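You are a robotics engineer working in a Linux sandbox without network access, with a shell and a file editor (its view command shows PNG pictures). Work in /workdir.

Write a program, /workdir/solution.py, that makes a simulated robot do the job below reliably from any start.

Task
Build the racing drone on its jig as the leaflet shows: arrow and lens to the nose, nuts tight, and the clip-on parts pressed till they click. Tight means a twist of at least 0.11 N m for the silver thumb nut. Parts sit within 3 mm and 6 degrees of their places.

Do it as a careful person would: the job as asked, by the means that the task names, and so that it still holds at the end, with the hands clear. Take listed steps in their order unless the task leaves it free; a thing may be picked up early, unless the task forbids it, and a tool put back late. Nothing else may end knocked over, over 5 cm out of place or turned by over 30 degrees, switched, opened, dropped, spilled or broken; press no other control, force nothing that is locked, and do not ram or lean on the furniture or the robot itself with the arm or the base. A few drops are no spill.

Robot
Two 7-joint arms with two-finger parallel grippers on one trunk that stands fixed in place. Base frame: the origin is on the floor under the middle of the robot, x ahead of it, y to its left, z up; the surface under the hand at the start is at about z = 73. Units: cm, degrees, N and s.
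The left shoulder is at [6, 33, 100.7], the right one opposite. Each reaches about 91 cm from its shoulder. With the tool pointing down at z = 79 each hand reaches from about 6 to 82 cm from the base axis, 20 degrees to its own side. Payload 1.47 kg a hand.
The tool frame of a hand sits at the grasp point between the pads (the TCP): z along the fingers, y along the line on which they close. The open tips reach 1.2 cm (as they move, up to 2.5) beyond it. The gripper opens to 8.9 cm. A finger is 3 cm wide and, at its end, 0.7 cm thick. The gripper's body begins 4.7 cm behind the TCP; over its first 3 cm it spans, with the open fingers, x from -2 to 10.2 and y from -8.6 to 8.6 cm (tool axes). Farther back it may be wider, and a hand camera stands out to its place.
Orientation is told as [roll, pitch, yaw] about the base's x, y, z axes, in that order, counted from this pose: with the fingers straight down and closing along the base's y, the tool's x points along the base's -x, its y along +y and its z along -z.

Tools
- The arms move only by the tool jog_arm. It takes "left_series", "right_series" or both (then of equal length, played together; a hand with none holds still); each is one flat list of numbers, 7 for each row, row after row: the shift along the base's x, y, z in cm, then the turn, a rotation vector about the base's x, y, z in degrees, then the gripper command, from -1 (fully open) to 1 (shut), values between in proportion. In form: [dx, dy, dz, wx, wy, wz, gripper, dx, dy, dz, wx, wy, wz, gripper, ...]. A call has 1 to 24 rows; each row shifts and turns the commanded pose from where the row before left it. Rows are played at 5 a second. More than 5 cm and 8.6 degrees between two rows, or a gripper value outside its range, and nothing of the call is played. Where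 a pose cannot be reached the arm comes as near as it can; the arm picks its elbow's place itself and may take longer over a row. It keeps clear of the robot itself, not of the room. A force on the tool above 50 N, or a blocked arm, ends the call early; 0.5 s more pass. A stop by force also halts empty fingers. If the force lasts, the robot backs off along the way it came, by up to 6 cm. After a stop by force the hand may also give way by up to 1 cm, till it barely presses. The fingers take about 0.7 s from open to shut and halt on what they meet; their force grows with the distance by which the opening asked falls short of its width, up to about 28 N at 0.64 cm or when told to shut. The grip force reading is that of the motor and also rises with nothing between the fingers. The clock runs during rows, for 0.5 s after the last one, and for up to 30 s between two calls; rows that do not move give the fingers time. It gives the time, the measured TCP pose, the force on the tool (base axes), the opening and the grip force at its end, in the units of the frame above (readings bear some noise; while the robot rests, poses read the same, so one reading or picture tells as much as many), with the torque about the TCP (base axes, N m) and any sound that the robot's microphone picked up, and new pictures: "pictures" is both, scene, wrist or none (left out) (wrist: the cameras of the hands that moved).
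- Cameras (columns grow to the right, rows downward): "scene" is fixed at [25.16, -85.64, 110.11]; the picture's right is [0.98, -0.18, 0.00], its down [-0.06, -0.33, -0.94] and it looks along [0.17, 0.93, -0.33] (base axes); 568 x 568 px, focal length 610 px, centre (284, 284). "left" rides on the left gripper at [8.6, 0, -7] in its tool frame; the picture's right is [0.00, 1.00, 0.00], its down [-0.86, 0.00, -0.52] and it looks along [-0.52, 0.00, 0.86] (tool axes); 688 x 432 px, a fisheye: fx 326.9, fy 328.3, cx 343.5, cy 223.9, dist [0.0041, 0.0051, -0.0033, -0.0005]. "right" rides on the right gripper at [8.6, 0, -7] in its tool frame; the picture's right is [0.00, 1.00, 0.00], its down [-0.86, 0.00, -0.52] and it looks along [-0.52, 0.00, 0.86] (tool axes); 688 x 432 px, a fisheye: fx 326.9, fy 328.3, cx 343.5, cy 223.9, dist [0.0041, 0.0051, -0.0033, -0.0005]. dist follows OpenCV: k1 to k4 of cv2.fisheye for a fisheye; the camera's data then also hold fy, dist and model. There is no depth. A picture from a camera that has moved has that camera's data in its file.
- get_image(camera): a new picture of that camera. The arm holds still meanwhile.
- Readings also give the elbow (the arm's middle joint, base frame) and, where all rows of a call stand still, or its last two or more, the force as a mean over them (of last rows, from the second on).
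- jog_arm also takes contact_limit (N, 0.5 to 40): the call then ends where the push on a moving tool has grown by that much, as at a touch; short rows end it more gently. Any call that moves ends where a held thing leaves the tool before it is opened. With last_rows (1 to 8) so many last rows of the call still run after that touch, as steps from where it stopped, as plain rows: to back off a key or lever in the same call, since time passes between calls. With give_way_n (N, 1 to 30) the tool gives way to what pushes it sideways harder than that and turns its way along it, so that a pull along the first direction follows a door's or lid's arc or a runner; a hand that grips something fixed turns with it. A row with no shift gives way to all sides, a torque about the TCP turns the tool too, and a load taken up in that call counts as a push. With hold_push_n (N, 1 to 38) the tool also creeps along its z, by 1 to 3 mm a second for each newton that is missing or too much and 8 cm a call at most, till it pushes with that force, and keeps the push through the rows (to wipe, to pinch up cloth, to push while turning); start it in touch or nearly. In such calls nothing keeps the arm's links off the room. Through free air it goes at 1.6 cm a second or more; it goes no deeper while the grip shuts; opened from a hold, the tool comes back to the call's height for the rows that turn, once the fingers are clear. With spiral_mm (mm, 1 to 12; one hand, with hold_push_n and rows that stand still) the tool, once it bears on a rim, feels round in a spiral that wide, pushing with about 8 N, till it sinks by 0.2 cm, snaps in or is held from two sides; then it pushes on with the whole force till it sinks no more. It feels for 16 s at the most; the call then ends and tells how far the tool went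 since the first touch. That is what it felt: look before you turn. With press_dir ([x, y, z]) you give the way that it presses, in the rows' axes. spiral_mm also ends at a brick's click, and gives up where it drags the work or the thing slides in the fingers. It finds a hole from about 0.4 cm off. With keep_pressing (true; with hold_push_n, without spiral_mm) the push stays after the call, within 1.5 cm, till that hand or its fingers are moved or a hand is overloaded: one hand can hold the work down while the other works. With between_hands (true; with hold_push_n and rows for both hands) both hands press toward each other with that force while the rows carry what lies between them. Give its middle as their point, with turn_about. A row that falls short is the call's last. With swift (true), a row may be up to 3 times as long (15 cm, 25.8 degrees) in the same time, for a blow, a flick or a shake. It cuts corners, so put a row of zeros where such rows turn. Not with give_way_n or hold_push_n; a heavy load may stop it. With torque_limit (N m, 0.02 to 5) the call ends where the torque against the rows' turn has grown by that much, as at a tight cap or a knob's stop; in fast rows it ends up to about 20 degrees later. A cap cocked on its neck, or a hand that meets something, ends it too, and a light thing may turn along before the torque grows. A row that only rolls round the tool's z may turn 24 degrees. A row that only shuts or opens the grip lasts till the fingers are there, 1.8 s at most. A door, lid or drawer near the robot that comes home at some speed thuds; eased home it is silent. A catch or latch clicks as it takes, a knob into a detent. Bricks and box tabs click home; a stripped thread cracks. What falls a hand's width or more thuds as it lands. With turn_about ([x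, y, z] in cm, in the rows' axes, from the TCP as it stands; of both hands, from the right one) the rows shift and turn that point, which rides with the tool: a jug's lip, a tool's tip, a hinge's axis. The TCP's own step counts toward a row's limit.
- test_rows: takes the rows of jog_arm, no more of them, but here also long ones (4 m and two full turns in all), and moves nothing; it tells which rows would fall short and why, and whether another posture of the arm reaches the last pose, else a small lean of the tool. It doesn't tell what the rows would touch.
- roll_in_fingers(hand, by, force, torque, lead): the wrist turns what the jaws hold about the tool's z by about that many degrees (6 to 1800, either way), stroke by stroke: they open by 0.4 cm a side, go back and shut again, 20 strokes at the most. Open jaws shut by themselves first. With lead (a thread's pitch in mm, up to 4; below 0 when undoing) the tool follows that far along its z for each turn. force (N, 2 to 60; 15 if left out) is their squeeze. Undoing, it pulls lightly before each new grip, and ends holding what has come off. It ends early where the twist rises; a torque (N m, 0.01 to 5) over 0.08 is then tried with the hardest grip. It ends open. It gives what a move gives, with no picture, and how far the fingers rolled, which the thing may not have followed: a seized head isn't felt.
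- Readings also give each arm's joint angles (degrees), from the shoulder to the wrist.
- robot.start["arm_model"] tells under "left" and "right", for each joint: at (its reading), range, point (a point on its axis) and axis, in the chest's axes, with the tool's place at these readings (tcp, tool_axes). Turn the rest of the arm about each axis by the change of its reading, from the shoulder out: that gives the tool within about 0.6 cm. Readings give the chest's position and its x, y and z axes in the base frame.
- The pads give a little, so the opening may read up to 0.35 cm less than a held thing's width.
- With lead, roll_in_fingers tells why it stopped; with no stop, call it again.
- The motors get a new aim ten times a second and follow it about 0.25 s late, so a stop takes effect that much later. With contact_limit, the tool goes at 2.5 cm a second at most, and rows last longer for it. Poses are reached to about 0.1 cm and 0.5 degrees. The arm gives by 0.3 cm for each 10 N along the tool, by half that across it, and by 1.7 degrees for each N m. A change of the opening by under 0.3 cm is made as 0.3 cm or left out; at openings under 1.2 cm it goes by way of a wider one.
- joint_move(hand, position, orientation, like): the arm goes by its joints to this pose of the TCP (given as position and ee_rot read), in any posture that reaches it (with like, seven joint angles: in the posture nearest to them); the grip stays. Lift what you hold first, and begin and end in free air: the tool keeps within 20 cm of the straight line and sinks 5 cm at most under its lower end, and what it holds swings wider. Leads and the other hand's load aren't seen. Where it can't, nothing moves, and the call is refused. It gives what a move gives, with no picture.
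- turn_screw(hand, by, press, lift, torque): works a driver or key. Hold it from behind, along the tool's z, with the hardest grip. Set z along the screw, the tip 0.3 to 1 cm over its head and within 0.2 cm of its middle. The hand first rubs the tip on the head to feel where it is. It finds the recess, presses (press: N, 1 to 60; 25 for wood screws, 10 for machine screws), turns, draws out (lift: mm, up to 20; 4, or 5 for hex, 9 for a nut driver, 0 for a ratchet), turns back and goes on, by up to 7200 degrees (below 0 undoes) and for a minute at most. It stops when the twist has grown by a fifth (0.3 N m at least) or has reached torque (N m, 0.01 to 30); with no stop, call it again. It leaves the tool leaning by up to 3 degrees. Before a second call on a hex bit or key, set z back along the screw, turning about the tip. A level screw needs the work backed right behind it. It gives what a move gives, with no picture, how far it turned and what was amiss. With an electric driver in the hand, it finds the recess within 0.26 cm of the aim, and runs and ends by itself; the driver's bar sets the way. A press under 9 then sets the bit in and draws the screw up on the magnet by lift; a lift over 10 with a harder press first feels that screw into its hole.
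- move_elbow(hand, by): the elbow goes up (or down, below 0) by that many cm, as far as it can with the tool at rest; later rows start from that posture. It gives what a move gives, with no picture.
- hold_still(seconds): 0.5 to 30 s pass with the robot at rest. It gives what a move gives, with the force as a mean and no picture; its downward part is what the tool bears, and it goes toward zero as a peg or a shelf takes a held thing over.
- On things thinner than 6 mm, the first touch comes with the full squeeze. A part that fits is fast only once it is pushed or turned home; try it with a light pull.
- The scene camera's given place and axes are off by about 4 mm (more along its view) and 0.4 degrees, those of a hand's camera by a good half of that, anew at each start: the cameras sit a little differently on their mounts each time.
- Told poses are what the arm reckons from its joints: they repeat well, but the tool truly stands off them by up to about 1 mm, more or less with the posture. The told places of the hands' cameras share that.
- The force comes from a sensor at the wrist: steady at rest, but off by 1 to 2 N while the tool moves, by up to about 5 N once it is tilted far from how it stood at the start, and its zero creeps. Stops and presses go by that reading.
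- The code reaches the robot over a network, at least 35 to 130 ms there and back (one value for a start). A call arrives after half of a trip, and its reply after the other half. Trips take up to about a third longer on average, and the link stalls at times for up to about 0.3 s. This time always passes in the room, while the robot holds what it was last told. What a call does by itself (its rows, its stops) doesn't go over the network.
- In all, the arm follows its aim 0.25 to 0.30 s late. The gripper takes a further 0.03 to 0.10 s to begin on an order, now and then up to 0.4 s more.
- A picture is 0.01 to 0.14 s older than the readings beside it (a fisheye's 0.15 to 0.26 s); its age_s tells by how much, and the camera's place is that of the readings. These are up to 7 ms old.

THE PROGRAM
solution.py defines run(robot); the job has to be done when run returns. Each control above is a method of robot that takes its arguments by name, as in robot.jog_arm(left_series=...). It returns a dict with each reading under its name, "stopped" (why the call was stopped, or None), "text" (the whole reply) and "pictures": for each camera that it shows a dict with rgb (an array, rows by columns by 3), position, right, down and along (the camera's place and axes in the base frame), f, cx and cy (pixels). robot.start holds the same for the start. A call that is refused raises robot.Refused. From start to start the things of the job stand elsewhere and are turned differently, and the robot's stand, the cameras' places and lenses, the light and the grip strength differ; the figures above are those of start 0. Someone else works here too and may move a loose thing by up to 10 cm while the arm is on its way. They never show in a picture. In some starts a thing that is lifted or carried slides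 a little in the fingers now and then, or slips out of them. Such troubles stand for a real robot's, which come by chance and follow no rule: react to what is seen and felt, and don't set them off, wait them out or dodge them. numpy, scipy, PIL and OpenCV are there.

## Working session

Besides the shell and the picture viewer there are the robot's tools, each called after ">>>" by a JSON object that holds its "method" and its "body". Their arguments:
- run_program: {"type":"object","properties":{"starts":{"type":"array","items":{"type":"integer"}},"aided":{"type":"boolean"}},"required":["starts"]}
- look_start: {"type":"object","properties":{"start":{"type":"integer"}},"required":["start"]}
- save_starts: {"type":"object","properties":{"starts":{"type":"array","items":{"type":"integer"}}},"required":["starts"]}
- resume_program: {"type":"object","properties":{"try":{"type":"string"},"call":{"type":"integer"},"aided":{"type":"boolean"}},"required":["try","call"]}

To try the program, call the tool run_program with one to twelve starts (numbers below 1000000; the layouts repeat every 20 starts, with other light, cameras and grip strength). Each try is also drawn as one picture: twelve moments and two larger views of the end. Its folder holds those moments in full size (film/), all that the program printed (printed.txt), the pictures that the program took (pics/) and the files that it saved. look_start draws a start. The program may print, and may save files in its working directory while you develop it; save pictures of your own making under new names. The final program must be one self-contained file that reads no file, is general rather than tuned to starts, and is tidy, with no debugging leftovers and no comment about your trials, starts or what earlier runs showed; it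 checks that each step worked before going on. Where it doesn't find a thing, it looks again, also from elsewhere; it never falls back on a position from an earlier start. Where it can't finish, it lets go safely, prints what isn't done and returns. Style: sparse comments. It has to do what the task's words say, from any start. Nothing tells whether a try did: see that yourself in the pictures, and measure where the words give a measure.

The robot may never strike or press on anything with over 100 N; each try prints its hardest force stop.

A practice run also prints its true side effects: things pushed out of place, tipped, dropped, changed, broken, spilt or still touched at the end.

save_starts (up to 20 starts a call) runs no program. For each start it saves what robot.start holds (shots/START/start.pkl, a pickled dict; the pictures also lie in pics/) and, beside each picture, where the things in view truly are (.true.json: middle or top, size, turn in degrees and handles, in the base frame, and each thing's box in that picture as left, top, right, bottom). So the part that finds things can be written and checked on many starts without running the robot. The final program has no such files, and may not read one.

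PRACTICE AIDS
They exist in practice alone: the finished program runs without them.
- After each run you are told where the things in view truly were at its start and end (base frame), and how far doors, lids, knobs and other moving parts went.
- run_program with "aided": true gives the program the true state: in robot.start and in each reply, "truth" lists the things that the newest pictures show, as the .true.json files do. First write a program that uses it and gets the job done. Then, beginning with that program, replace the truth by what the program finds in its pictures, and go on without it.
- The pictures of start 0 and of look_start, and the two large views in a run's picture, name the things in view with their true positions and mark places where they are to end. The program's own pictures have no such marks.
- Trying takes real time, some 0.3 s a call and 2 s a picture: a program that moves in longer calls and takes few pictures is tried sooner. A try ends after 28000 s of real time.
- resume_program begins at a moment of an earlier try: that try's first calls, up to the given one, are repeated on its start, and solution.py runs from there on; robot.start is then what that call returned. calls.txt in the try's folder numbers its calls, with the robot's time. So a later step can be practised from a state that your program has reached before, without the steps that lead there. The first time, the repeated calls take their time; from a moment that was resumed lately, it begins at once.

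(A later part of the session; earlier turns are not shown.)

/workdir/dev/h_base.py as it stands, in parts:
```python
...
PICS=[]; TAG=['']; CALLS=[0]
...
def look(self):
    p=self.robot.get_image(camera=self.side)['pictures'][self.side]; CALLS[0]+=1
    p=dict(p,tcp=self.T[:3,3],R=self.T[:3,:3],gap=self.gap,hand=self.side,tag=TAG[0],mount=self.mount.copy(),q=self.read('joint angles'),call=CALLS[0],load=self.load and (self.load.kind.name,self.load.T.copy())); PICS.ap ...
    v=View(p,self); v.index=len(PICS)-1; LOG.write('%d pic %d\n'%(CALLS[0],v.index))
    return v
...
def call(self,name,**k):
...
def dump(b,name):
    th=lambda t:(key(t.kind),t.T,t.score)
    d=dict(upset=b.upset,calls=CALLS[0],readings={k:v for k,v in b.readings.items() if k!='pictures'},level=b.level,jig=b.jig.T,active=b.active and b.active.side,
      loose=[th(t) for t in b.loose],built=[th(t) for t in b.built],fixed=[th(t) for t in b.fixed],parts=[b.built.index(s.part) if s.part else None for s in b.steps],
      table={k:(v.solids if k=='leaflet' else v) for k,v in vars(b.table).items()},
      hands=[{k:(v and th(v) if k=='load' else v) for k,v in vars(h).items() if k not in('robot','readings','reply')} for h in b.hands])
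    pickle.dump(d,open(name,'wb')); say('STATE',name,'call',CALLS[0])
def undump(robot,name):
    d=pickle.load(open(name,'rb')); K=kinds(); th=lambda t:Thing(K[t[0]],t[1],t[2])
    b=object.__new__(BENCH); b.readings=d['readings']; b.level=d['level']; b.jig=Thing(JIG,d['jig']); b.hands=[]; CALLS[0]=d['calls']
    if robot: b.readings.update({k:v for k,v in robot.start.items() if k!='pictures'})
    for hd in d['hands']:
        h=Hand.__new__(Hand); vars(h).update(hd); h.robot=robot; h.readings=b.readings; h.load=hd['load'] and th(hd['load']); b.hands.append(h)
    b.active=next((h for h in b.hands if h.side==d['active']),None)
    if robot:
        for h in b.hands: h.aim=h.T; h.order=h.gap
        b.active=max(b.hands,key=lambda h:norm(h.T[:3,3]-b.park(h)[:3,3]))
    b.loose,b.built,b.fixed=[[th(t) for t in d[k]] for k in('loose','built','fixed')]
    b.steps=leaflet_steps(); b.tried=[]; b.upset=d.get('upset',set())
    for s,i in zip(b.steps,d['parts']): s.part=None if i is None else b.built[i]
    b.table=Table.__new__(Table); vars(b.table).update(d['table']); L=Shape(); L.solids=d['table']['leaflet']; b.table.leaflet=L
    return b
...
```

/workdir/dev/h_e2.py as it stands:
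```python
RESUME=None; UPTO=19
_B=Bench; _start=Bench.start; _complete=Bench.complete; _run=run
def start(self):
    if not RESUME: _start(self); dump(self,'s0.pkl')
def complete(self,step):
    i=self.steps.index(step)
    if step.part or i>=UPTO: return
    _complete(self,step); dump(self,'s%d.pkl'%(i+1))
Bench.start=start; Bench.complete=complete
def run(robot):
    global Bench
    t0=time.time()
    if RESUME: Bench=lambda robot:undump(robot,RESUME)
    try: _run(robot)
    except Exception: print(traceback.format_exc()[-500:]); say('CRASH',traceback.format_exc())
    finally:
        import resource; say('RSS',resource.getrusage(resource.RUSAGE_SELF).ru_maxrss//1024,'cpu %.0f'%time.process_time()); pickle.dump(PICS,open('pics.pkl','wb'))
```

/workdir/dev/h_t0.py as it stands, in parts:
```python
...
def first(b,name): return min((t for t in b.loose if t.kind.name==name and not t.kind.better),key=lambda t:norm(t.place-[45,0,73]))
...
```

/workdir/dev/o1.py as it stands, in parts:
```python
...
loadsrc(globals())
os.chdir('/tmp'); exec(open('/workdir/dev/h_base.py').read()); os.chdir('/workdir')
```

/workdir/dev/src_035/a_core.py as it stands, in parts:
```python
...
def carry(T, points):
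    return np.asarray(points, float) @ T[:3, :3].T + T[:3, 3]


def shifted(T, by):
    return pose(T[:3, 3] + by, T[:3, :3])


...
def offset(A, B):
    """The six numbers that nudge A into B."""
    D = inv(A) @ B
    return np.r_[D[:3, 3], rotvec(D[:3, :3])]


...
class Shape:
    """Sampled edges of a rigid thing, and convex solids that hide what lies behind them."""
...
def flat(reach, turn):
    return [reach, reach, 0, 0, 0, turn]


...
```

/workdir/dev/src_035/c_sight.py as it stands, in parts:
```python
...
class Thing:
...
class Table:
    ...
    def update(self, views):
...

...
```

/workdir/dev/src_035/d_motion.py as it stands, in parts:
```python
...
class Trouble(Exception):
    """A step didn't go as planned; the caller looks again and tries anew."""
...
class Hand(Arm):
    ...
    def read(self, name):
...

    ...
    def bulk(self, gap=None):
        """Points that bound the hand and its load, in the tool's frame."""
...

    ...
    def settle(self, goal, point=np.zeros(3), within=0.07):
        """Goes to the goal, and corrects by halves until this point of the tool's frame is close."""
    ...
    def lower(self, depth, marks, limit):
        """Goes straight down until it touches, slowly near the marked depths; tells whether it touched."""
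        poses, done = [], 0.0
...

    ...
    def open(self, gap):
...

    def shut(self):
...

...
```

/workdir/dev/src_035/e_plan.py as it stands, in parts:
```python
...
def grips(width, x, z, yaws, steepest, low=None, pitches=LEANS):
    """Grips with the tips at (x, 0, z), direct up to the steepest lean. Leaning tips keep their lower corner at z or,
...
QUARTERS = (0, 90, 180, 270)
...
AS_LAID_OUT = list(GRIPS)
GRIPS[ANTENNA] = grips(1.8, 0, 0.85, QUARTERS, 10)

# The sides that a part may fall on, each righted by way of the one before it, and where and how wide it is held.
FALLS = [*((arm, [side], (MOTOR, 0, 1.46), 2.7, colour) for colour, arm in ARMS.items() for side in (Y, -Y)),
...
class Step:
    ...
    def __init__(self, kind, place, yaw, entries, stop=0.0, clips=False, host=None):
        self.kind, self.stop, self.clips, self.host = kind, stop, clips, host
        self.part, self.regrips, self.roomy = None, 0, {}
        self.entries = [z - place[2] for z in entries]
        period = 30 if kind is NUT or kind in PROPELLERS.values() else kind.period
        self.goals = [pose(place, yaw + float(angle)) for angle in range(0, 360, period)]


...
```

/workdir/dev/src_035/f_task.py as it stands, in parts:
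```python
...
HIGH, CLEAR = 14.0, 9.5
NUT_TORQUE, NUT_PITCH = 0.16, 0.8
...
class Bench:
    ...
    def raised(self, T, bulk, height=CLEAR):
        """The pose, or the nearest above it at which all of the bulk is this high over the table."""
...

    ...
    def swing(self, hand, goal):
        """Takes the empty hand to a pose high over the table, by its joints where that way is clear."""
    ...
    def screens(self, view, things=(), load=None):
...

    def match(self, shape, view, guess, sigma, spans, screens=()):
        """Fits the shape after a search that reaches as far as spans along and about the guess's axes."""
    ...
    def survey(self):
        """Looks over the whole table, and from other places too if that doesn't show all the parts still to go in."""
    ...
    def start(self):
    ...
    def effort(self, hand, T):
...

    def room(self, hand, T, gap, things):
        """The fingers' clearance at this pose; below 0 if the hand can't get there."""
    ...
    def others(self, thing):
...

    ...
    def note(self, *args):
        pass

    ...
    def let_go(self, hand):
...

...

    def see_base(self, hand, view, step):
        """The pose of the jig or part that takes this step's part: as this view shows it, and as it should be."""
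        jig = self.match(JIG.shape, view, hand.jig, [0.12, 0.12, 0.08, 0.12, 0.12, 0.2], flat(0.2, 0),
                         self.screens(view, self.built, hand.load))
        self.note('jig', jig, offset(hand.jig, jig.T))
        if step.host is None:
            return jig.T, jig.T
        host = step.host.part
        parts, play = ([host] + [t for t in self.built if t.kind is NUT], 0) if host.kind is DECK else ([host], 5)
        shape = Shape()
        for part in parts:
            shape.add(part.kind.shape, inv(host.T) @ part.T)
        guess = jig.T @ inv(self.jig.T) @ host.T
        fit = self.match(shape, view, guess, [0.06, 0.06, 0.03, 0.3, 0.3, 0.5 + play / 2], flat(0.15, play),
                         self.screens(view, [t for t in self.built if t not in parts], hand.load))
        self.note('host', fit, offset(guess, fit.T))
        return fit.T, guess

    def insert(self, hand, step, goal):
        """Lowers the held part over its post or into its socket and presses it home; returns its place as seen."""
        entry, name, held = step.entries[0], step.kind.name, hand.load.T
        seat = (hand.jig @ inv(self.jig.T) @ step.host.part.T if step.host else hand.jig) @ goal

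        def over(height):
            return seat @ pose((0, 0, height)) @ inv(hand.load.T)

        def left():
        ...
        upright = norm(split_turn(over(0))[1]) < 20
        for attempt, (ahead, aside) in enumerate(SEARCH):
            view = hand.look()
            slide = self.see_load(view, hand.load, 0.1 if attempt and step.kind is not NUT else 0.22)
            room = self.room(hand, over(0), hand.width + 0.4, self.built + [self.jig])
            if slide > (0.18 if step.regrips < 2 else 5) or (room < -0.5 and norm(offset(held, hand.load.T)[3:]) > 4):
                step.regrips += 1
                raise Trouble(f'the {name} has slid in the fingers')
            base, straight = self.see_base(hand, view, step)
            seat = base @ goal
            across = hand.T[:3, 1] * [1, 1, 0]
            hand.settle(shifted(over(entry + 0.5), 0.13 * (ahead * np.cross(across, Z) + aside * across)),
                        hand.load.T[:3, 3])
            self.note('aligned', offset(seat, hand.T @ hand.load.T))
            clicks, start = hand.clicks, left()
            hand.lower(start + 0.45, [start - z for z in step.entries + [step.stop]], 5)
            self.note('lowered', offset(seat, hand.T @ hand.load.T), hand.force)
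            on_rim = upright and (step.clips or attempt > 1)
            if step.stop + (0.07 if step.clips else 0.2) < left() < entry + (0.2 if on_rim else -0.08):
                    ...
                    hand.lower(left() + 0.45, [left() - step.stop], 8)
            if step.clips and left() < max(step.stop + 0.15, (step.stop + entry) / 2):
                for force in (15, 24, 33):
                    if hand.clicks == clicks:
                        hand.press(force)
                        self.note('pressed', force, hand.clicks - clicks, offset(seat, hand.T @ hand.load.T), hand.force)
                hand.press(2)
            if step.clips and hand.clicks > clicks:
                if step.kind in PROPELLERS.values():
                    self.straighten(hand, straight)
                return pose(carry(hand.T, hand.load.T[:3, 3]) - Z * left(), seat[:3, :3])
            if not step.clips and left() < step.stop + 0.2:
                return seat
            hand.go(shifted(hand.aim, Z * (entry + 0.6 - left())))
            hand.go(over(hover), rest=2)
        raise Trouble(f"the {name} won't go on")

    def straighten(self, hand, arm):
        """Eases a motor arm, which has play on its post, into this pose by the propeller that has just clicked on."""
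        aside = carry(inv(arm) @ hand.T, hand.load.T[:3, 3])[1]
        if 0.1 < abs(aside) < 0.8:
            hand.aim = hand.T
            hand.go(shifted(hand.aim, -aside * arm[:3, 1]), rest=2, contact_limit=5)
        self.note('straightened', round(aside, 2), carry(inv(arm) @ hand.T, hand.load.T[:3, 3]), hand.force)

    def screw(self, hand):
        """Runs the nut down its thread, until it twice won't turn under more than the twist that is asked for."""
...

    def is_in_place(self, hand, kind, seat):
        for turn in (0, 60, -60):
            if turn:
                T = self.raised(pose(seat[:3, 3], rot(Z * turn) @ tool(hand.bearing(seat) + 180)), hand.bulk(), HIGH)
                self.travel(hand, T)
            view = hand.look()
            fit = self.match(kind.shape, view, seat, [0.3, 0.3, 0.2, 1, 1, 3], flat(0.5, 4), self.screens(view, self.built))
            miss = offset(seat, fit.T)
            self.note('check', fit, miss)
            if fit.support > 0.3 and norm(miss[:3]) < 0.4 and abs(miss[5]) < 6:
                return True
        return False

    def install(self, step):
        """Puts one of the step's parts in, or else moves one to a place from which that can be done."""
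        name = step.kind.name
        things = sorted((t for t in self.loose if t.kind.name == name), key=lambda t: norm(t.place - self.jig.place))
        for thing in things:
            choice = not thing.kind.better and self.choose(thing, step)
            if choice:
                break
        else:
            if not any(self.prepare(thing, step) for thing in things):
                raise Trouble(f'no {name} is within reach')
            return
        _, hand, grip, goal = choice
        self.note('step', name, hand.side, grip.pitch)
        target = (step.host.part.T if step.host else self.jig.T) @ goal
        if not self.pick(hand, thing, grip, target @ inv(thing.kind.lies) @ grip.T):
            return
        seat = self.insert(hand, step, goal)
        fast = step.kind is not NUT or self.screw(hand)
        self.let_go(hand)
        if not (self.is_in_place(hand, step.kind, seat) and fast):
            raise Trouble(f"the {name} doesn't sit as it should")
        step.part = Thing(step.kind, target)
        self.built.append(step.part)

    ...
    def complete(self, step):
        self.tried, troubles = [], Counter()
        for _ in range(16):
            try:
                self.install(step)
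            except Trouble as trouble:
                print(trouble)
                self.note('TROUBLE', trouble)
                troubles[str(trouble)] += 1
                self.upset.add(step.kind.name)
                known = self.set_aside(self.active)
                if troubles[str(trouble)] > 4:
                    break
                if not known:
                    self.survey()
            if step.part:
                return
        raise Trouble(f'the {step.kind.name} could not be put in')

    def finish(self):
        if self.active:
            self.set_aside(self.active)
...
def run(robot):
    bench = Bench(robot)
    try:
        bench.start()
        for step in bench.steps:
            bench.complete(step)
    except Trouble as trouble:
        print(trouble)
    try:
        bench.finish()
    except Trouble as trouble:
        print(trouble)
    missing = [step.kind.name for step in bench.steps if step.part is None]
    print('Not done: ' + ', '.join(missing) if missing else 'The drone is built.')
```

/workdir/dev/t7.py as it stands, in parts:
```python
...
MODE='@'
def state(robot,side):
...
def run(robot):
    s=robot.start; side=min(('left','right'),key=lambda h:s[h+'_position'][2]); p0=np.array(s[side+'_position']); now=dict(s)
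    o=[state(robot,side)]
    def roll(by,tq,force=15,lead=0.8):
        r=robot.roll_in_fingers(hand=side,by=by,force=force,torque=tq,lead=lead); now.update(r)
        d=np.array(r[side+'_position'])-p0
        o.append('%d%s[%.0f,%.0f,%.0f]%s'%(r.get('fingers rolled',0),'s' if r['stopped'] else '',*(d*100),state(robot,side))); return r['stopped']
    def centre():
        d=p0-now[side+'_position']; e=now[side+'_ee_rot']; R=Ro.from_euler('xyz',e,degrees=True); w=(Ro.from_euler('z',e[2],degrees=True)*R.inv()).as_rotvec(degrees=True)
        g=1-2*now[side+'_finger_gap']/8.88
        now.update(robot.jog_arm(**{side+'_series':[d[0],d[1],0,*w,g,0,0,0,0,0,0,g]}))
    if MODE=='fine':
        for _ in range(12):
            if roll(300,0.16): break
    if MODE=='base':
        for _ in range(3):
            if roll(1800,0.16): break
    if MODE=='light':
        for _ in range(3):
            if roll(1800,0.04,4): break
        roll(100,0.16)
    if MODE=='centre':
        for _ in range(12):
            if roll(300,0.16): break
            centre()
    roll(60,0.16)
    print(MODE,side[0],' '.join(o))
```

```bash
cd /workdir; python - <<'EOF'
s=open('dev/t7.py').read()
i=s.index("    if MODE=='fine'")
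s=s[:i].replace("o.append('%d%s[%.0f,%.0f,%.0f]%s'%(r.get('fingers rolled',0),'s' if r['stopped'] else '',*(d*100),state(robot,side))); return r['stopped']","return r['stopped']")+'''    def go(z):
        d=p0-now[side+'_position']; g=1-2*2.6/8.88
        centre(); now.update(robot.jog_arm(**{side+'_series':[0,0,p0[2]+z-now[side+'_position'][2],0,0,0,g,0,0,0,0,0,0,g]}))
    for k,(by,lead,cen) in enumerate(MODE):
        a=state(robot,side)
        for _ in range(20):
            if roll(by,0.16,15,lead): break
            if cen: centre()
        roll(60,0.16); d=np.array(now[side+'_position'])-p0
        print((by,lead,cen),a,'>',state(robot,side),(d*100).round())
        if k==len(MODE)-1: break
        go(-0.48); left=1950
        for _ in range(14):
            r=robot.roll_in_fingers(hand=side,by=-min(left,300),force=15,torque=0.5,lead=-0.8); now.update(r); left-=abs(r.get('fingers rolled',0))
            g=1-2*2.6/8.88; now.update(robot.jog_arm(**{side+'_series':[0,0,0,0,0,0,g]})); centre()
            if left<10: break
        go(-0.05)
'''
open('dev/t8.py','w').write(s)
EOF
sed "s/'@'/[(300,0.8,1),(1800,0.6,0),(600,0.8,1),(1800,1.1,0),(300,0.8,1),(1800,0.8,0)]/" dev/t8.py > solution.py
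```

```text
(no output)
```

>>> {"method": "resume_program", "body": {"try": "036_start77", "call": 187, "aided": true}}

```text
start 77: the program ran to its end; ended at 1880 s after 294 calls; force stops 0; side effects: none; picture: runs/040_start77/film.png
truly, at the start (base frame, cm): red motor arm middle [32.3, 30.8, 74.5], turned 89.0 degrees; blue motor arm middle [34.1, -15.0, 74.5], turned -39.0 degrees; red motor arm middle [41.8, 35.3, 74.5], turned 122.0 degrees; blue motor arm middle [48.2, -16.0, 74.5], turned 175.0 degrees; gold clamp plate middle [65.3, 29.5, 74.3], turned -77.0 degrees; green speed board middle [28.7, 51.8, 73.4], turned 98.0 degrees; purple flight board middle [55.1, 42.5, 73.4], turned -91.0 degrees; drone top deck middle [58.8, -8.1, 74.7], turned -90.0 degrees; orange camera pod middle [55.6, 29.5, 74.3], turned -117.0 degrees; green antenna mount middle [46.0, -21.2, 73.9], turned 165.0 degrees; silver thumb nut middle [39.6, 25.8, 73.6], turned 121.0 degrees; silver thumb nut middle [51.4, -8.4, 73.6], turned -120.0 degrees; silver thumb nut middle [35.0, 18.5, 73.6], turned -84.0 degrees; silver thumb nut middle [67.7, -0.4, 73.6], turned 66.0 degrees; yellow clip-in battery middle [65.1, 12.9, 74.6], turned -8.0 degrees; red quick-release propeller middle [40.1, 55.0, 73.8], turned -77.0 degrees
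truly, at the end (base frame, cm): red motor arm middle [43.3, 17.8, 76.2], turned 139.0 degrees; blue motor arm middle [53.3, 18.1, 76.3], turned 48.0 degrees; red motor arm middle [53.3, 7.9, 76.3], turned -47.0 degrees; blue motor arm middle [43.5, 8.1, 76.2], turned -136.0 degrees; gold clamp plate middle [48.5, 13.0, 75.4], turned -90.0 degrees; green speed board middle [28.7, 51.8, 73.4], turned 98.0 degrees; purple flight board middle [55.1, 42.5, 73.4], turned -91.0 degrees; drone top deck middle [48.5, 13.0, 77.3], turned -89.0 degrees; orange camera pod middle [55.6, 29.5, 74.3], turned -117.0 degrees; green antenna mount middle [46.0, -21.2, 73.9], turned 165.0 degrees; silver thumb nut middle [39.6, 25.8, 73.6], turned 121.0 degrees; silver thumb nut middle [51.4, -8.4, 73.6], turned -120.0 degrees; silver thumb nut middle [45.8, 10.3, 79.3], turned -114.0 degrees; silver thumb nut middle [67.7, -0.4, 73.6], turned 66.0 degrees; yellow clip-in battery middle [65.1, 12.9, 74.6], turned -8.0 degrees; red quick-release propeller middle [40.1, 55.0, 73.8], turned -77.0 degrees
(300, 0.8, 1) +0+0+0+0 > +2+2+0+0 [  0.   2. -54.]
(1800, 0.6, 0) +3+3-1-1 > +4+4+0+0 [-15.  -5. -30.]
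(600, 0.8, 1) +4+4+0+0 > +4+4+0+0 [  0.   1. -28.]
(1800, 1.1, 0) +4+4-2-1 > +4+5-1+0 [ -2.   0. -32.]
(300, 0.8, 1) +4+4-2-2 > +4+5-1-2 [ -7.   3. -55.]
(1800, 0.8, 0) +2+4-3-3 > +3+4-1-2 [ -7.   3. -54.]
```

```bash
cd /workdir; grep -h "# rolled" runs/03[25]_*/log.txt | awk '{print $3}' | sort -n | sed -n '1p;5p;36p;68p;$p'; python - <<'EOF'
import re
p='src/f_task.py'; s=open(p).read()
a=s.index("    def see_base(self, hand, view, step):"); b=s.index("    def insert(self")
s=s[:a]+'''    def see_base(self, hand, view, host):
        """The pose of the jig, or of a host part on it: as this view shows it, and as it should be."""
        jig = self.match(JIG.shape, view, hand.jig, [0.12, 0.12, 0.08, 0.12, 0.12, 0.2], flat(0.2, 0),
                         self.screens(view, self.built, hand.load))
        self.note('jig', jig, offset(hand.jig, jig.T))
        if host is None:
            return jig.T, jig.T
        parts, play = ([host] + [t for t in self.built if t.kind is NUT], 0) if host.kind is DECK else ([host], 5)
        shape = Shape()
        for part in parts:
            shape.add(part.kind.shape, inv(host.T) @ part.T)
        guess = jig.T @ inv(self.jig.T) @ host.T
        fit = self.match(shape, view, guess, [0.06, 0.06, 0.03, 0.3, 0.3, 0.5 + play / 2], flat(0.15, play),
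                         self.screens(view, [t for t in self.built if t not in parts], hand.load))
        self.note('host', fit, offset(guess, fit.T))
        return fit.T, guess

'''+s[b:]
s=s.replace('''            base, straight = self.see_base(hand, view, step)
            seat = base @ goal
''','''            seat = self.see_base(hand, view, step.host and step.host.part)[0] @ goal
''')
s=s.replace('''                if step.kind in PROPELLERS.values():
                    self.straighten(hand, straight)
''','')
a=s.index("    def straighten(self, hand, arm):"); b=s.index("    def is_in_place(self")
s=s[:a]+'''    def screw(self, hand, most):
        """Runs the nut down by up to this angle; tells whether it then twice wouldn't turn under the twist asked for."""
        hand.load, rolled, stops = None, 0.0, 0
        while stops < 2 and rolled < most - 100:
            reply = hand.call('roll_in_fingers', hand=hand.side, by=60 if stops else 1800, force=15,
                              torque=NUT_TORQUE, lead=NUT_PITCH)
            hand.aim, hand.order = hand.T, hand.gap
            rolled += max(reply.get('fingers rolled', 0), 30)
            stops = stops + 1 if 'twist' in (reply['stopped'] or '') else 0
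        self.note('rolled', rolled)
        return stops == 2

    def straddle(self, hand, T, gap):
        """Brings the open jaws down around a part on the jig."""
        hand.order = gap
        if not hand.settle(shifted(T, Z * 2.2), within=0.1) or hand.lower(2.2, [], 3):
            raise Trouble('the fingers met something')
        hand.settle(T)

    def straighten(self, arm):
        """Centres a motor between the jaws if its arm has crept aside."""
        holds = [(self.effort(hand, arm.T @ grip.T) + (hand is not self.active), hand, grip)
                 for hand, grip in product(self.hands, MOTOR_GRIPS)
                 if self.room(hand, arm.T @ grip.T, grip.width + 1.8, self.others(arm)) > 0.1]
        if not holds:
            return
        _, hand, grip = min(holds, key=lambda hold: hold[0])
        for _ in range(3):
            self.swing(hand, self.raised(arm.T @ grip.T, hand.bulk(), HIGH))
            seen, straight = self.see_base(hand, hand.look(), arm)
            self.note('skew', self.built.index(arm), hand.side, carry(inv(straight) @ seen, [MOTOR, 0, 0])[1].round(2))
            if abs(carry(inv(straight) @ seen, [MOTOR, 0, 0])[1]) < 0.15:
                return
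            self.straddle(hand, straight @ grip.T, grip.width + 1.8)
            hand.shut()
            self.let_go(hand)

    def tighten(self, step):
        """Tightens a nut that is on its thread. The arms have play until the first is tight, so they are set first."""
        if not self.is_clamped():
            for arm in self.built[:4]:
                self.straighten(arm)
        hand, T = step.hold
        self.swing(hand, self.raised(T, hand.bulk(), HIGH))
        self.straddle(hand, T, 2.9)
        step.done = self.screw(hand, 4000)
        self.let_go(hand)
        if not step.done:
            raise Trouble("the nut won't get tight")

    def is_clamped(self):
        return any(step.done for step in self.steps if step.kind is NUT)

'''+s[b:]
s=s.replace('''        fast = step.kind is not NUT or self.screw(hand)
        self.let_go(hand)
        if not (self.is_in_place(hand, step.kind, seat) and fast):
            raise Trouble(f"the {name} doesn't sit as it should")
        step.part = Thing(step.kind, target)
''','''        step.hold = hand, seat @ inv(hand.load.T)
        fast = step.kind is not NUT or self.screw(hand, 4000 if self.is_clamped() else 1800)
        self.let_go(hand)
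        if not self.is_in_place(hand, step.kind, seat):
            raise Trouble(f"the {name} doesn't sit as it should")
        step.part, step.done = Thing(step.kind, target), fast
''')
s=s.replace('''            try:
                self.install(step)
            except Trouble as trouble:''','''            try:
                if step.part:
                    self.tighten(step)
                else:
                    self.install(step)
            except Trouble as trouble:''')
s=s.replace('''                if not known:
                    self.survey()
            if step.part:
                return''','''                if not (known or step.part):
                    self.survey()
            if step.done:
                return''')
s=s.replace("for step in bench.steps if step.part is None]\n    print","for step in bench.steps if not step.done]\n    print")
open(p,'w').write(s)
p='src/e_plan.py'; s=open(p).read()
s=s.replace("self.part, self.regrips, self.roomy = None, 0, {}","self.part, self.hold, self.done, self.regrips, self.roomy = None, None, False, 0, {}")
s=s.replace("GRIPS[ANTENNA] = grips(1.8, 0, 0.85, QUARTERS, 10)\n","GRIPS[ANTENNA] = grips(1.8, 0, 0.85, QUARTERS, 10)\nMOTOR_GRIPS = grips(2.7, MOTOR, 1.3, (0, 180), 0, pitches=[0])\n")
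open(p,'w').write(s)
p='dev/h_base.py'; s=open(p).read()
s=s.replace("s.part=None if i is None else b.built[i]","s.part=None if i is None else b.built[i]; s.done=i is not None")
open(p,'w').write(s)
s=open('dev/h_t6.py').read()
a=s.index("OUT=[]")
s=s[:a]+'''_tighten=Bench.tighten; _straddle=Bench.straddle
def straddle(self,hand,T,gap):
    print('straddle',gap,state(self,hand)); _straddle(self,hand,T,gap)
Bench.straddle=straddle
def run(robot):
    b=Bench(robot)
    try:
        b.start()
        for i in (0,1,2,3,4,9,10): b.complete(b.steps[i])
        print('end',state(b,b.active))
    except Exception: print(traceback.format_exc()[-400:])
    pickle.dump(PICS,open('pics.pkl','wb'))
'''
open('dev/h_t7.py','w').write(s)
EOF
python dev/build.py h_base.py h_t7.py
```

```text
2153.0
2174.0
2206.0
2244.0
2271.0
2055 lines
```

>>> {"method": "run_program", "body": {"starts": [77,60,66,78], "aided": true}}

```text
start 77: the program ran to its end; ended at 639 s after 287 calls; force stops 0; side effects: none; picture: runs/041_start77/film.png
truly, at the start (base frame, cm): red motor arm middle [32.3, 30.8, 74.5], turned 89.0 degrees; blue motor arm middle [34.1, -15.0, 74.5], turned -39.0 degrees; red motor arm middle [41.8, 35.3, 74.5], turned 122.0 degrees; blue motor arm middle [48.2, -16.0, 74.5], turned 175.0 degrees; gold clamp plate middle [65.3, 29.5, 74.3], turned -77.0 degrees; green speed board middle [28.7, 51.8, 73.4], turned 98.0 degrees; purple flight board middle [55.1, 42.5, 73.4], turned -91.0 degrees; drone top deck middle [58.8, -8.1, 74.7], turned -90.0 degrees; orange camera pod middle [55.6, 29.5, 74.3], turned -117.0 degrees; green antenna mount middle [46.0, -21.2, 73.9], turned 165.0 degrees; silver thumb nut middle [39.6, 25.8,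 73.6], turned 121.0 degrees; silver thumb nut middle [51.4, -8.4, 73.6], turned -120.0 degrees; silver thumb nut middle [35.0, 18.5, 73.6], turned -84.0 degrees; silver thumb nut middle [67.7, -0.4, 73.6], turned 66.0 degrees; yellow clip-in battery middle [65.1, 12.9, 74.6], turned -8.0 degrees; red quick-release propeller middle [40.1, 55.0, 73.8], turned -77.0 degrees
truly, at the end (base frame, cm): red motor arm middle [43.5, 17.9, 76.2], turned 136.0 degrees; blue motor arm middle [53.4, 18.1, 76.3], turned 46.0 degrees; red motor arm middle [53.5, 8.1, 76.3], turned -45.0 degrees; blue motor arm middle [43.5, 8.2, 76.2], turned -137.0 degrees; gold clamp plate middle [48.5, 13.0, 75.4], turned -89.0 degrees; green speed board middle [28.7, 51.8, 73.4], turned 98.0 degrees; purple flight board middle [55.1, 42.5, 73.4], turned -91.0 degrees; drone top deck middle [48.5, 13.0, 77.3], turned -90.0 degrees; orange camera pod middle [55.6, 29.5, 74.3], turned -117.0 degrees; green antenna mount middle [46.0, -21.2, 73.9], turned 165.0 degrees; silver thumb nut middle [39.6, 25.8, 73.6], turned 121.0 degrees; silver thumb nut middle [51.4, -8.4, 73.6], turned -120.0 degrees; silver thumb nut middle [45.8, 10.3, 79.3], turned -121.0 degrees; silver thumb nut middle [67.7, -0.4, 73.6], turned 66.0 degrees; yellow clip-in battery middle [65.1, 12.9, 74.6], turned -8.0 degrees; red quick-release propeller middle [40.1, 55.0, 73.8], turned -77.0 degrees
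the grip on the blue arm is amiss
straddle 4.5 -2+0+0+1c+1,-0.0,0.1
straddle 4.5 -2+0+1+1c+1,-0.0,0.1
straddle 4.5 -2+0+1+1c+1,-0.0,0.1
straddle 4.5 -2+0+1+1c+1,-0.0,0.1
straddle 2.9 -2+0+1+0c+0,-0.0,0.1
end -2+0+1+1c+1,-0.0,0.1

start 60: the program ran to its end; ended at 529 s after 212 calls; force stops 0; side effects: none; picture: runs/041_start60/film.png
truly, at the start (base frame, cm): red motor arm middle [34.0, 32.0, 74.5], turned -77.0 degrees; blue motor arm middle [38.4, -20.7, 74.5], turned 179.0 degrees; red motor arm middle [75.0, 40.7, 74.5], turned -65.0 degrees; blue motor arm middle [40.9, 0.9, 74.5], turned -178.0 degrees; gold clamp plate middle [57.9, 29.1, 74.3], turned -107.0 degrees; green speed board middle [66.2, 39.9, 73.4], turned 169.0 degrees; purple flight board middle [47.5, 30.3, 73.4], turned -33.0 degrees; drone top deck middle [44.7, -13.0, 74.7], turned -179.0 degrees; orange camera pod middle [32.7, 14.6, 74.3], turned 37.0 degrees; green antenna mount middle [32.0, 20.6, 73.9], turned -174.0 degrees; silver thumb nut middle [33.7, 9.7, 73.6], turned -15.0 degrees; silver thumb nut middle [51.8, -0.3, 73.6], turned 22.0 degrees; silver thumb nut middle [52.5, -12.0, 73.6], turned 124.0 degrees; silver thumb nut middle [64.9, -5.7, 73.6], turned 76.0 degrees; yellow clip-in battery middle [63.0, 14.2, 74.6], turned -165.0 degrees; red quick-release propeller middle [44.3, 45.9, 73.8], turned -14.0 degrees
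truly, at the end (base frame, cm): red motor arm middle [53.5, 8.0, 76.3], turned -45.0 degrees; blue motor arm middle [53.4, 18.0, 76.3], turned 46.0 degrees; red motor arm middle [43.5, 17.9, 76.3], turned 136.0 degrees; blue motor arm middle [43.5, 8.0, 76.2], turned -135.0 degrees; gold clamp plate middle [48.5, 13.0, 75.4], turned -90.0 degrees; green speed board middle [66.2, 39.9, 73.4], turned 169.0 degrees; purple flight board middle [47.5, 30.3, 73.4], turned -33.0 degrees; drone top deck middle [48.5, 13.0, 77.3], turned -90.0 degrees; orange camera pod middle [32.7, 14.6, 74.3], turned 37.0 degrees; green antenna mount middle [32.0, 20.6, 73.9], turned -174.0 degrees; silver thumb nut middle [33.7, 9.7, 73.6], turned -15.0 degrees; silver thumb nut middle [45.8, 10.3, 79.3], turned -11.0 degrees; silver thumb nut middle [52.5, -12.0, 73.6], turned 124.0 degrees; silver thumb nut middle [64.9, -5.7, 73.6], turned 76.0 degrees; yellow clip-in battery middle [63.0, 14.2, 74.6], turned -165.0 degrees; red quick-release propeller middle [44.3, 45.9, 73.8], turned -14.0 degrees
straddle 2.9 +0+0+0+1c+0,0.0,-0.0
end +0+0+1+1c+0,0.0,-0.0

start 66: the program ran to its end; ended at 550 s after 237 calls; force stops 0; side effects: none; picture: runs/041_start66/film.png
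truly, at the start (base frame, cm): red motor arm middle [45.7, 20.5, 74.5], turned -175.0 degrees; blue motor arm middle [26.7, -14.5, 74.5], turned 70.0 degrees; red motor arm middle [33.4, 25.5, 74.5], turned 54.0 degrees; blue motor arm middle [35.3, -18.3, 74.5], turned -71.0 degrees; gold clamp plate middle [57.2, 29.2, 74.3], turned -76.0 degrees; green speed board middle [25.2, 18.3, 73.4], turned 180.0 degrees; purple flight board middle [59.3, 13.5, 73.4], turned 87.0 degrees; drone top deck middle [51.0, -16.6, 74.7], turned 78.0 degrees; orange camera pod middle [26.5, 7.7, 74.3], turned 49.0 degrees; green antenna mount middle [45.1, -9.2, 73.9], turned 175.0 degrees; silver thumb nut middle [28.0, 0.6, 73.6], turned 143.0 degrees; silver thumb nut middle [67.6, -18.6, 73.6], turned -13.0 degrees; silver thumb nut middle [31.8, 13.6, 73.6], turned -127.0 degrees; silver thumb nut middle [66.3, -14.5, 73.6], turned -141.0 degrees; yellow clip-in battery middle [56.8, -6.4, 74.6], turned -120.0 degrees; red quick-release propeller middle [29.8, 41.1, 73.8], turned -98.0 degrees
truly, at the end (base frame, cm): red motor arm middle [48.6, 3.1, 76.3], turned -44.0 degrees; blue motor arm middle [48.4, 13.0, 76.3], turned 46.0 degrees; red motor arm middle [38.6, 13.0, 76.2], turned 136.0 degrees; blue motor arm middle [38.6, 3.1, 76.2], turned -136.0 degrees; gold clamp plate middle [43.5, 8.0, 75.4], turned -90.0 degrees; green speed board middle [25.2, 18.3, 73.4], turned 180.0 degrees; purple flight board middle [59.3, 13.5, 73.4], turned 87.0 degrees; drone top deck middle [43.6, 7.9, 77.3], turned 90.0 degrees; orange camera pod middle [26.5, 7.7, 74.3], turned 49.0 degrees; green antenna mount middle [45.1, -9.2, 73.9], turned 175.0 degrees; silver thumb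 nut middle [28.0, 0.6, 73.6], turned 143.0 degrees; silver thumb nut middle [67.6, -18.6, 73.6], turned -13.0 degrees; silver thumb nut middle [40.8, 5.3, 79.3], turned 180.0 degrees; silver thumb nut middle [66.3, -14.5, 73.6], turned -141.0 degrees; yellow clip-in battery middle [56.8, -6.4, 74.6], turned -120.0 degrees; red quick-release propeller middle [29.8, 41.1, 73.8], turned -98.0 degrees
straddle 4.5 -1+1+1+2c+0,-0.0,0.1
straddle 4.5 -1+0+1+2c+0,-0.0,0.1
straddle 2.9 -1+0+1+0c+0,-0.0,0.1
end -1+1+1+1c+0,-0.0,0.1

start 78: the program ran to its end; ended at 593 s after 238 calls; force stops 0; side effects: none; picture: runs/041_start78/film.png
truly, at the start (base frame, cm): red motor arm middle [39.4, 27.9, 74.5], turned 82.0 degrees; blue motor arm middle [42.5, -7.8, 74.5], turned -91.0 degrees; red motor arm middle [74.0, 22.3, 74.5], turned 115.0 degrees; blue motor arm middle [82.1, -18.9, 74.5], turned -177.0 degrees; gold clamp plate middle [61.5, 32.0, 74.3], turned -103.0 degrees; green speed board middle [74.6, 32.7, 73.4], turned 3.0 degrees; purple flight board middle [58.8, 51.6, 73.4], turned -178.0 degrees; drone top deck middle [51.6, -8.8, 74.7], turned 17.0 degrees; orange camera pod middle [39.7, 4.1, 74.3], turned -160.0 degrees; green antenna mount middle [46.2, -18.4, 73.9], turned 128.0 degrees; silver thumb nut middle [72.3, -11.6, 73.6], turned -80.0 degrees; silver thumb nut middle [63.5, -11.2, 73.6], turned 144.0 degrees; silver thumb nut middle [45.4, 19.3, 73.6], turned -35.0 degrees; silver thumb nut middle [72.3, -15.7, 73.6], turned 34.0 degrees; yellow clip-in battery middle [74.5, 2.4, 74.6], turned 106.0 degrees; red quick-release propeller middle [45.8, 53.8, 73.8], turned -46.0 degrees
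truly, at the end (base frame, cm): red motor arm middle [53.5, 17.9, 76.3], turned 137.0 degrees; blue motor arm middle [53.5, 8.0, 76.2], turned -135.0 degrees; red motor arm middle [63.4, 8.1, 76.3], turned -46.0 degrees; blue motor arm middle [63.4, 18.0, 76.3], turned 45.0 degrees; gold clamp plate middle [58.5, 13.1, 75.4], turned -90.0 degrees; green speed board middle [74.6, 32.7, 73.4], turned 3.0 degrees; drone top deck middle [58.5, 13.0, 77.3], turned 90.0 degrees; orange camera pod middle [39.7, 4.1, 74.3], turned -160.0 degrees; green antenna mount middle [46.2, -18.4, 73.9], turned 128.0 degrees; silver thumb nut middle [72.3, -11.6, 73.6], turned -80.0 degrees; silver thumb nut middle [63.5, -11.2, 73.6], turned 144.0 degrees; silver thumb nut middle [55.8, 10.3, 79.3], turned -65.0 degrees; silver thumb nut middle [72.3, -15.7, 73.6], turned 34.0 degrees; yellow clip-in battery middle [74.5, 2.4, 74.6], turned 106.0 degrees; red quick-release propeller middle [45.8, 53.8, 73.8], turned -46.0 degrees; blue quick-release propeller middle [52.9, -32.0, 73.8], turned -124.0 degrees
the deck has slid in the fingers
straddle 2.9 +0-1+0+1c+0,-0.1,-0.1
end +0-1+0+2c+0,-0.1,-0.1
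```

```bash
cd /workdir; for s in 77 60 66 78; do echo $s; grep -E "# skew|# rolled" runs/041_start$s/log.txt | tr '\n' ' '; echo; done; grep -A32 -m1 "# skew 0" runs/041_start77/log.txt | cut -c1-190
```

```text
77
# rolled 2150.0 # skew 0 left -0.28 # skew 0 left -0.27 # skew 0 left -0.24 # skew 1 left 0.08 # skew 2 left 0.06 # skew 3 left 0.25 # skew 3 left 0.02 # rolled 60.0 
60
# rolled 2178.0 # skew 0 left 0.06 # skew 1 left 0.06 # skew 2 left -0.04 # skew 3 left 0.14 # rolled 60.0 
66
# rolled 2120.0 # skew 0 right -0.17 # skew 0 right -0.11 # skew 1 right 0.12 # skew 2 left 0.09 # skew 3 left 0.18 # skew 3 left -0.08 # rolled 137.0 
78
# rolled 2016.0 # skew 0 left -0.07 # skew 1 left -0.12 # skew 2 left 0.02 # skew 3 left 0.11 # rolled 198.0 
# skew 0 left -0.28
215 left jog_arm {'left_series': 5, 'contact_limit': 8} -> [40.52  5.03 80.71] [  -0.2    0.1 -135. ] F[0.2 0.1 0.5] M[-0.01  0.04 -0.01] gap 4.49 
216 left jog_arm {'left_series': 5, 'contact_limit': 3} -> [40.54  5.03 78.53] [  -0.2    0.1 -135. ] F[0.1 0.  0.6] M[-0.01  0.03  0.  ] gap 4.49 
217 left jog_arm {'left_series': 3, 'contact_limit': 8} -> [40.53  5.03 78.55] [  -0.2    0.1 -135. ] F[0.  0.1 0.7] M[-0.02  0.01  0.  ] gap 4.49 
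218 left jog_arm {'left_series': 2} -> [40.37  5.22 78.5 ] [  -0.5    0.  -135. ] F[-2.7  3.6  2.9] M[0.21 0.15 0.01] gap 2.79 
219 left jog_arm {'left_series': 2} -> [40.36  5.23 78.5 ] [  -0.5    0.  -135. ] F[-0.2 -0.1  0.4] M[ 0.   -0.02  0.  ] gap 3.37 
220 left jog_arm {'left_series': 5} -> [40.48  5.04 86.01] [  -0.1    0.  -135. ] F[-0.1 -0.1  0.4] M[ 0.01  0.   -0.01] gap 3.37 
221 left jog_arm {'left_series': 2} -> [40.48  5.04 86.01] [  -0.1    0.  -135. ] F[ 0.  -0.4  0.5] M[ 0.04  0.01 -0.01] gap 8.84 
222 left jog_arm {'left_series': 2} -> [40.53  5.08 88.34] [   0.    0. -135.] F[ 0.  -0.2  0.3] M[ 0.02  0.01 -0.01] gap 8.84 
223 left joint_move {} -> [40.52  5.07 88.32] [  -0.1    0.  -135.1] F[ 0.  -0.3  0.3] M[ 0.04  0.02 -0.01] gap 8.84 
224 pic 59
# jig sup 0.74/307 [ 0.02  0.03  0.02  0.01 -0.    0.01]
# host sup 0.81/225 [-0.07 -0.02 -0.01 -0.    0.07 -1.89]
# skew 0 left -0.27
225 left jog_arm {'left_series': 5, 'contact_limit': 8} -> [40.53  5.06 80.69] [   0.     0.  -135.1] F[ 0.  -0.1  0.4] M[0.01 0.01 0.  ] gap 4.49 
226 left jog_arm {'left_series': 5, 'contact_limit': 3} -> [40.56  5.03 78.54] [   0.     0.  -135.1] F[-0.2 -0.3  0.6] M[ 0.03 -0.03  0.  ] gap 4.49 
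227 left jog_arm {'left_series': 3, 'contact_limit': 8} -> [40.54  5.04 78.51] [   0.     0.  -135.1] F[ 0.  -0.3  0.5] M[0.03 0.01 0.  ] gap 4.49 
228 left jog_arm {'left_series': 2} -> [40.4   5.21 78.46] [  -0.4    0.  -135. ] F[-2.5  2.6  1.9] M[ 0.11  0.09 -0.01] gap 2.79 
229 left jog_arm {'left_series': 2} -> [40.39  5.22 78.46] [  -0.4    0.  -135.1] F[ 0.  -0.3  0.5] M[0.04 0.01 0.  ] gap 3.37 
230 left jog_arm {'left_series': 5} -> [40.49  5.04 86.01] [   0.1   -0.2 -135. ] F[ 0.  -0.2  0.4] M[0.04 0.02 0.  ] gap 3.37 
231 left jog_arm {'left_series': 2} -> [40.49  5.04 86.  ] [   0.    -0.2 -135. ] F[ 0.2 -0.3  0.4] M[0.05 0.06 0.  ] gap 8.84 
232 left jog_arm {'left_series': 2} -> [40.53  5.04 88.31] [   0.1   -0.2 -135. ] F[-0.3 -0.2  0.4] M[ 0.01 -0.03  0.  ] gap 8.84 
233 left joint_move {} -> [40.52  5.05 88.27] [   0.    -0.2 -135. ] F[-0.2 -0.3  0.2] M[ 0.04 -0.02  0.  ] gap 8.84 
234 pic 60
# jig sup 0.76/308 [ 0.03  0.03  0.01 -0.   -0.    0.09]
# host sup 0.77/225 [-0.08 -0.   -0.01  0.04  0.08 -1.85]
# skew 0 left -0.24
235 left jog_arm {'left_series': 5, 'contact_limit': 8} -> [40.55  5.06 80.72] [   0.    -0.2 -135. ] F[ 0.1 -0.1  0.5] M[ 0.    0.03 -0.01] gap 4.56 
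236 left jog_arm {'left_series': 5, 'contact_limit': 3} -> [40.55  5.06 78.52] [   0.    -0.1 -135.1] F[ 0.  -0.3  0.6] M[0.03 0.01 0.01] gap 4.56 
237 left jog_arm {'left_series': 3, 'contact_limit': 8} -> [40.55  5.06 78.54] [   0.    -0.2 -135. ] F[ 0.2 -0.2  0.4] M[0.02 0.04 0.01] gap 4.56 
238 left jog_arm {'left_series': 2} -> [40.38  5.19 78.48] [  -0.4   -0.2 -135. ] F[-2.3  2.5  2.1] M[0.07 0.03 0.01] gap 2.79 
239 left jog_arm {'left_series': 2} -> [40.37  5.2  78.48] [  -0.4   -0.2 -135. ] F[ 0.1 -0.3  0.4] M[0.04 0.03 0.  ] gap 3.37 
240 left jog_arm {'left_series': 5} -> [40.51  5.09 86.07] [   0.1    0.1 -135. ] F[ 0.1 -0.3  0.3] M[0.03 0.04 0.  ] gap 3.37 
```

```bash
cd /workdir; for s in 77 60 66 78; do echo $s; grep -A1 roll_in runs/041_start$s/log.txt | grep -o "fingers rolled: [0-9.]* | strokes: [0-9]*\|the twist at the wrist rose to the torque asked for$" | tr '\n' ' '; echo; done; grep -h -A1 "roll_in.*'by': 1800" runs/035*/log.txt | grep -o "fingers rolled: [0-9.]* | strokes: [0-9]*" | sort | uniq -c | sort -k4 -n | awk '{print $1"x"$4"/"$7}' | tr '\n' ' '
```

```text
77
fingers rolled: 1090.0 | strokes: 7 the twist at the wrist rose to the torque asked for fingers rolled: 1060.0 | strokes: 9 the twist at the wrist rose to the torque asked for fingers rolled: 2.0 | strokes: 2 the twist at the wrist rose to the torque asked for fingers rolled: 1.0 | strokes: 2 
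60
fingers rolled: 1180.0 | strokes: 8 the twist at the wrist rose to the torque asked for fingers rolled: 998.0 | strokes: 8 the twist at the wrist rose to the torque asked for fingers rolled: 23.0 | strokes: 2 the twist at the wrist rose to the torque asked for fingers rolled: 2.0 | strokes: 2 
66
fingers rolled: 1040.0 | strokes: 7 fingers rolled: 1080.0 | strokes: 7 the twist at the wrist rose to the torque asked for fingers rolled: 107.0 | strokes: 3 the twist at the wrist rose to the torque asked for fingers rolled: 1.0 | strokes: 2 
78
fingers rolled: 1120.0 | strokes: 7 fingers rolled: 896.0 | strokes: 7 the twist at the wrist rose to the torque asked for fingers rolled: 168.0 | strokes: 4 the twist at the wrist rose to the torque asked for fingers rolled: 2.0 | strokes: 2 
1x2.0/2 1x40.0/2 1x61.0/2 1x82.0/3 4x84.0/3 5x85.0/3 1x96.0/3 1x97.0/3 1x100.0/3 1x123.0/3 1x124.0/3 1x200.0/4 1x793.0/7 1x967.0/8 1x980.0/6 4x990.0/7 3x1000.0/7 1x1009.0/8 3x1010.0/7 1x1016.0/8 2x1020.0/7 1x1022.0/8 1x1028.0/8 1x1029.0/8 1x1040.0/7 1x1040.0/8 1x1042.0/8 1x1043.0/8 1x1045.0/8 1x1050.0/7 1x1050.0/8 1x1051.0/8 1x1059.0/9 3x1070.0/7 15x1080.0/7 1x1084.0/8 3x1090.0/7 1x1100.0/7 3x1110.0/7 2x1130.0/7 3x1140.0/7 2x1150.0/7 1x1160.0/7 1x1210.0/8 
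```

```bash
cd /workdir; python - <<'EOF'
p='src/f_task.py'; s=open(p).read()
s=s.replace('''        while stops < 2 and rolled < most - 100:
            reply = hand.call('roll_in_fingers', hand=hand.side, by=60 if stops else 1800, force=15,
                              torque=NUT_TORQUE, lead=NUT_PITCH)''','''        while stops < 2 and rolled < most - 60:
            reply = hand.call('roll_in_fingers', hand=hand.side, by=60 if stops else min(1800, most - rolled), force=15,
                              torque=NUT_TORQUE, lead=NUT_PITCH)''')
s=s.replace("4000 if self.is_clamped() else 1800","4000 if self.is_clamped() else 1900")
s=s.replace("        for _ in range(3):\n            self.swing(hand, self.raised(arm.T @ grip.T","        for _ in range(2):\n            self.swing(hand, self.raised(arm.T @ grip.T")
open(p,'w').write(s)
EOF
python dev/build.py h_base.py h_e2.py; cat dev/sum.py
```

```text
2048 lines
import sys,glob,re
for f in [f for a in sys.argv[1:] for f in sorted(glob.glob(f'/workdir/runs/{a}_*/log.txt'),key=lambda f:int(f.split('start')[1].split('/')[0]))]:
    L=open(f).read().split('\n'); ev=[]; n=0
    for l in L:
        if l.startswith('# STATE'): n=int(re.search(r's(\d+)\.pkl',l).group(1))
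        if l.startswith(('# TROUBLE','# CRASH','# fetch')): ev.append(f'{n}:'+(l[10:] if 'TROUBLE' in l else ' '.join(l[2:].split('[')[0].split())))
        m=re.match(r'\s+.*heard: ([^|]*)',l)
        if m and m.group(1).strip()!='snap': ev.append(f'{n}:HEARD '+m.group(1).strip())
    print(f.split('/')[-2],'done',n,'|','; '.join(ev)[:700])
```

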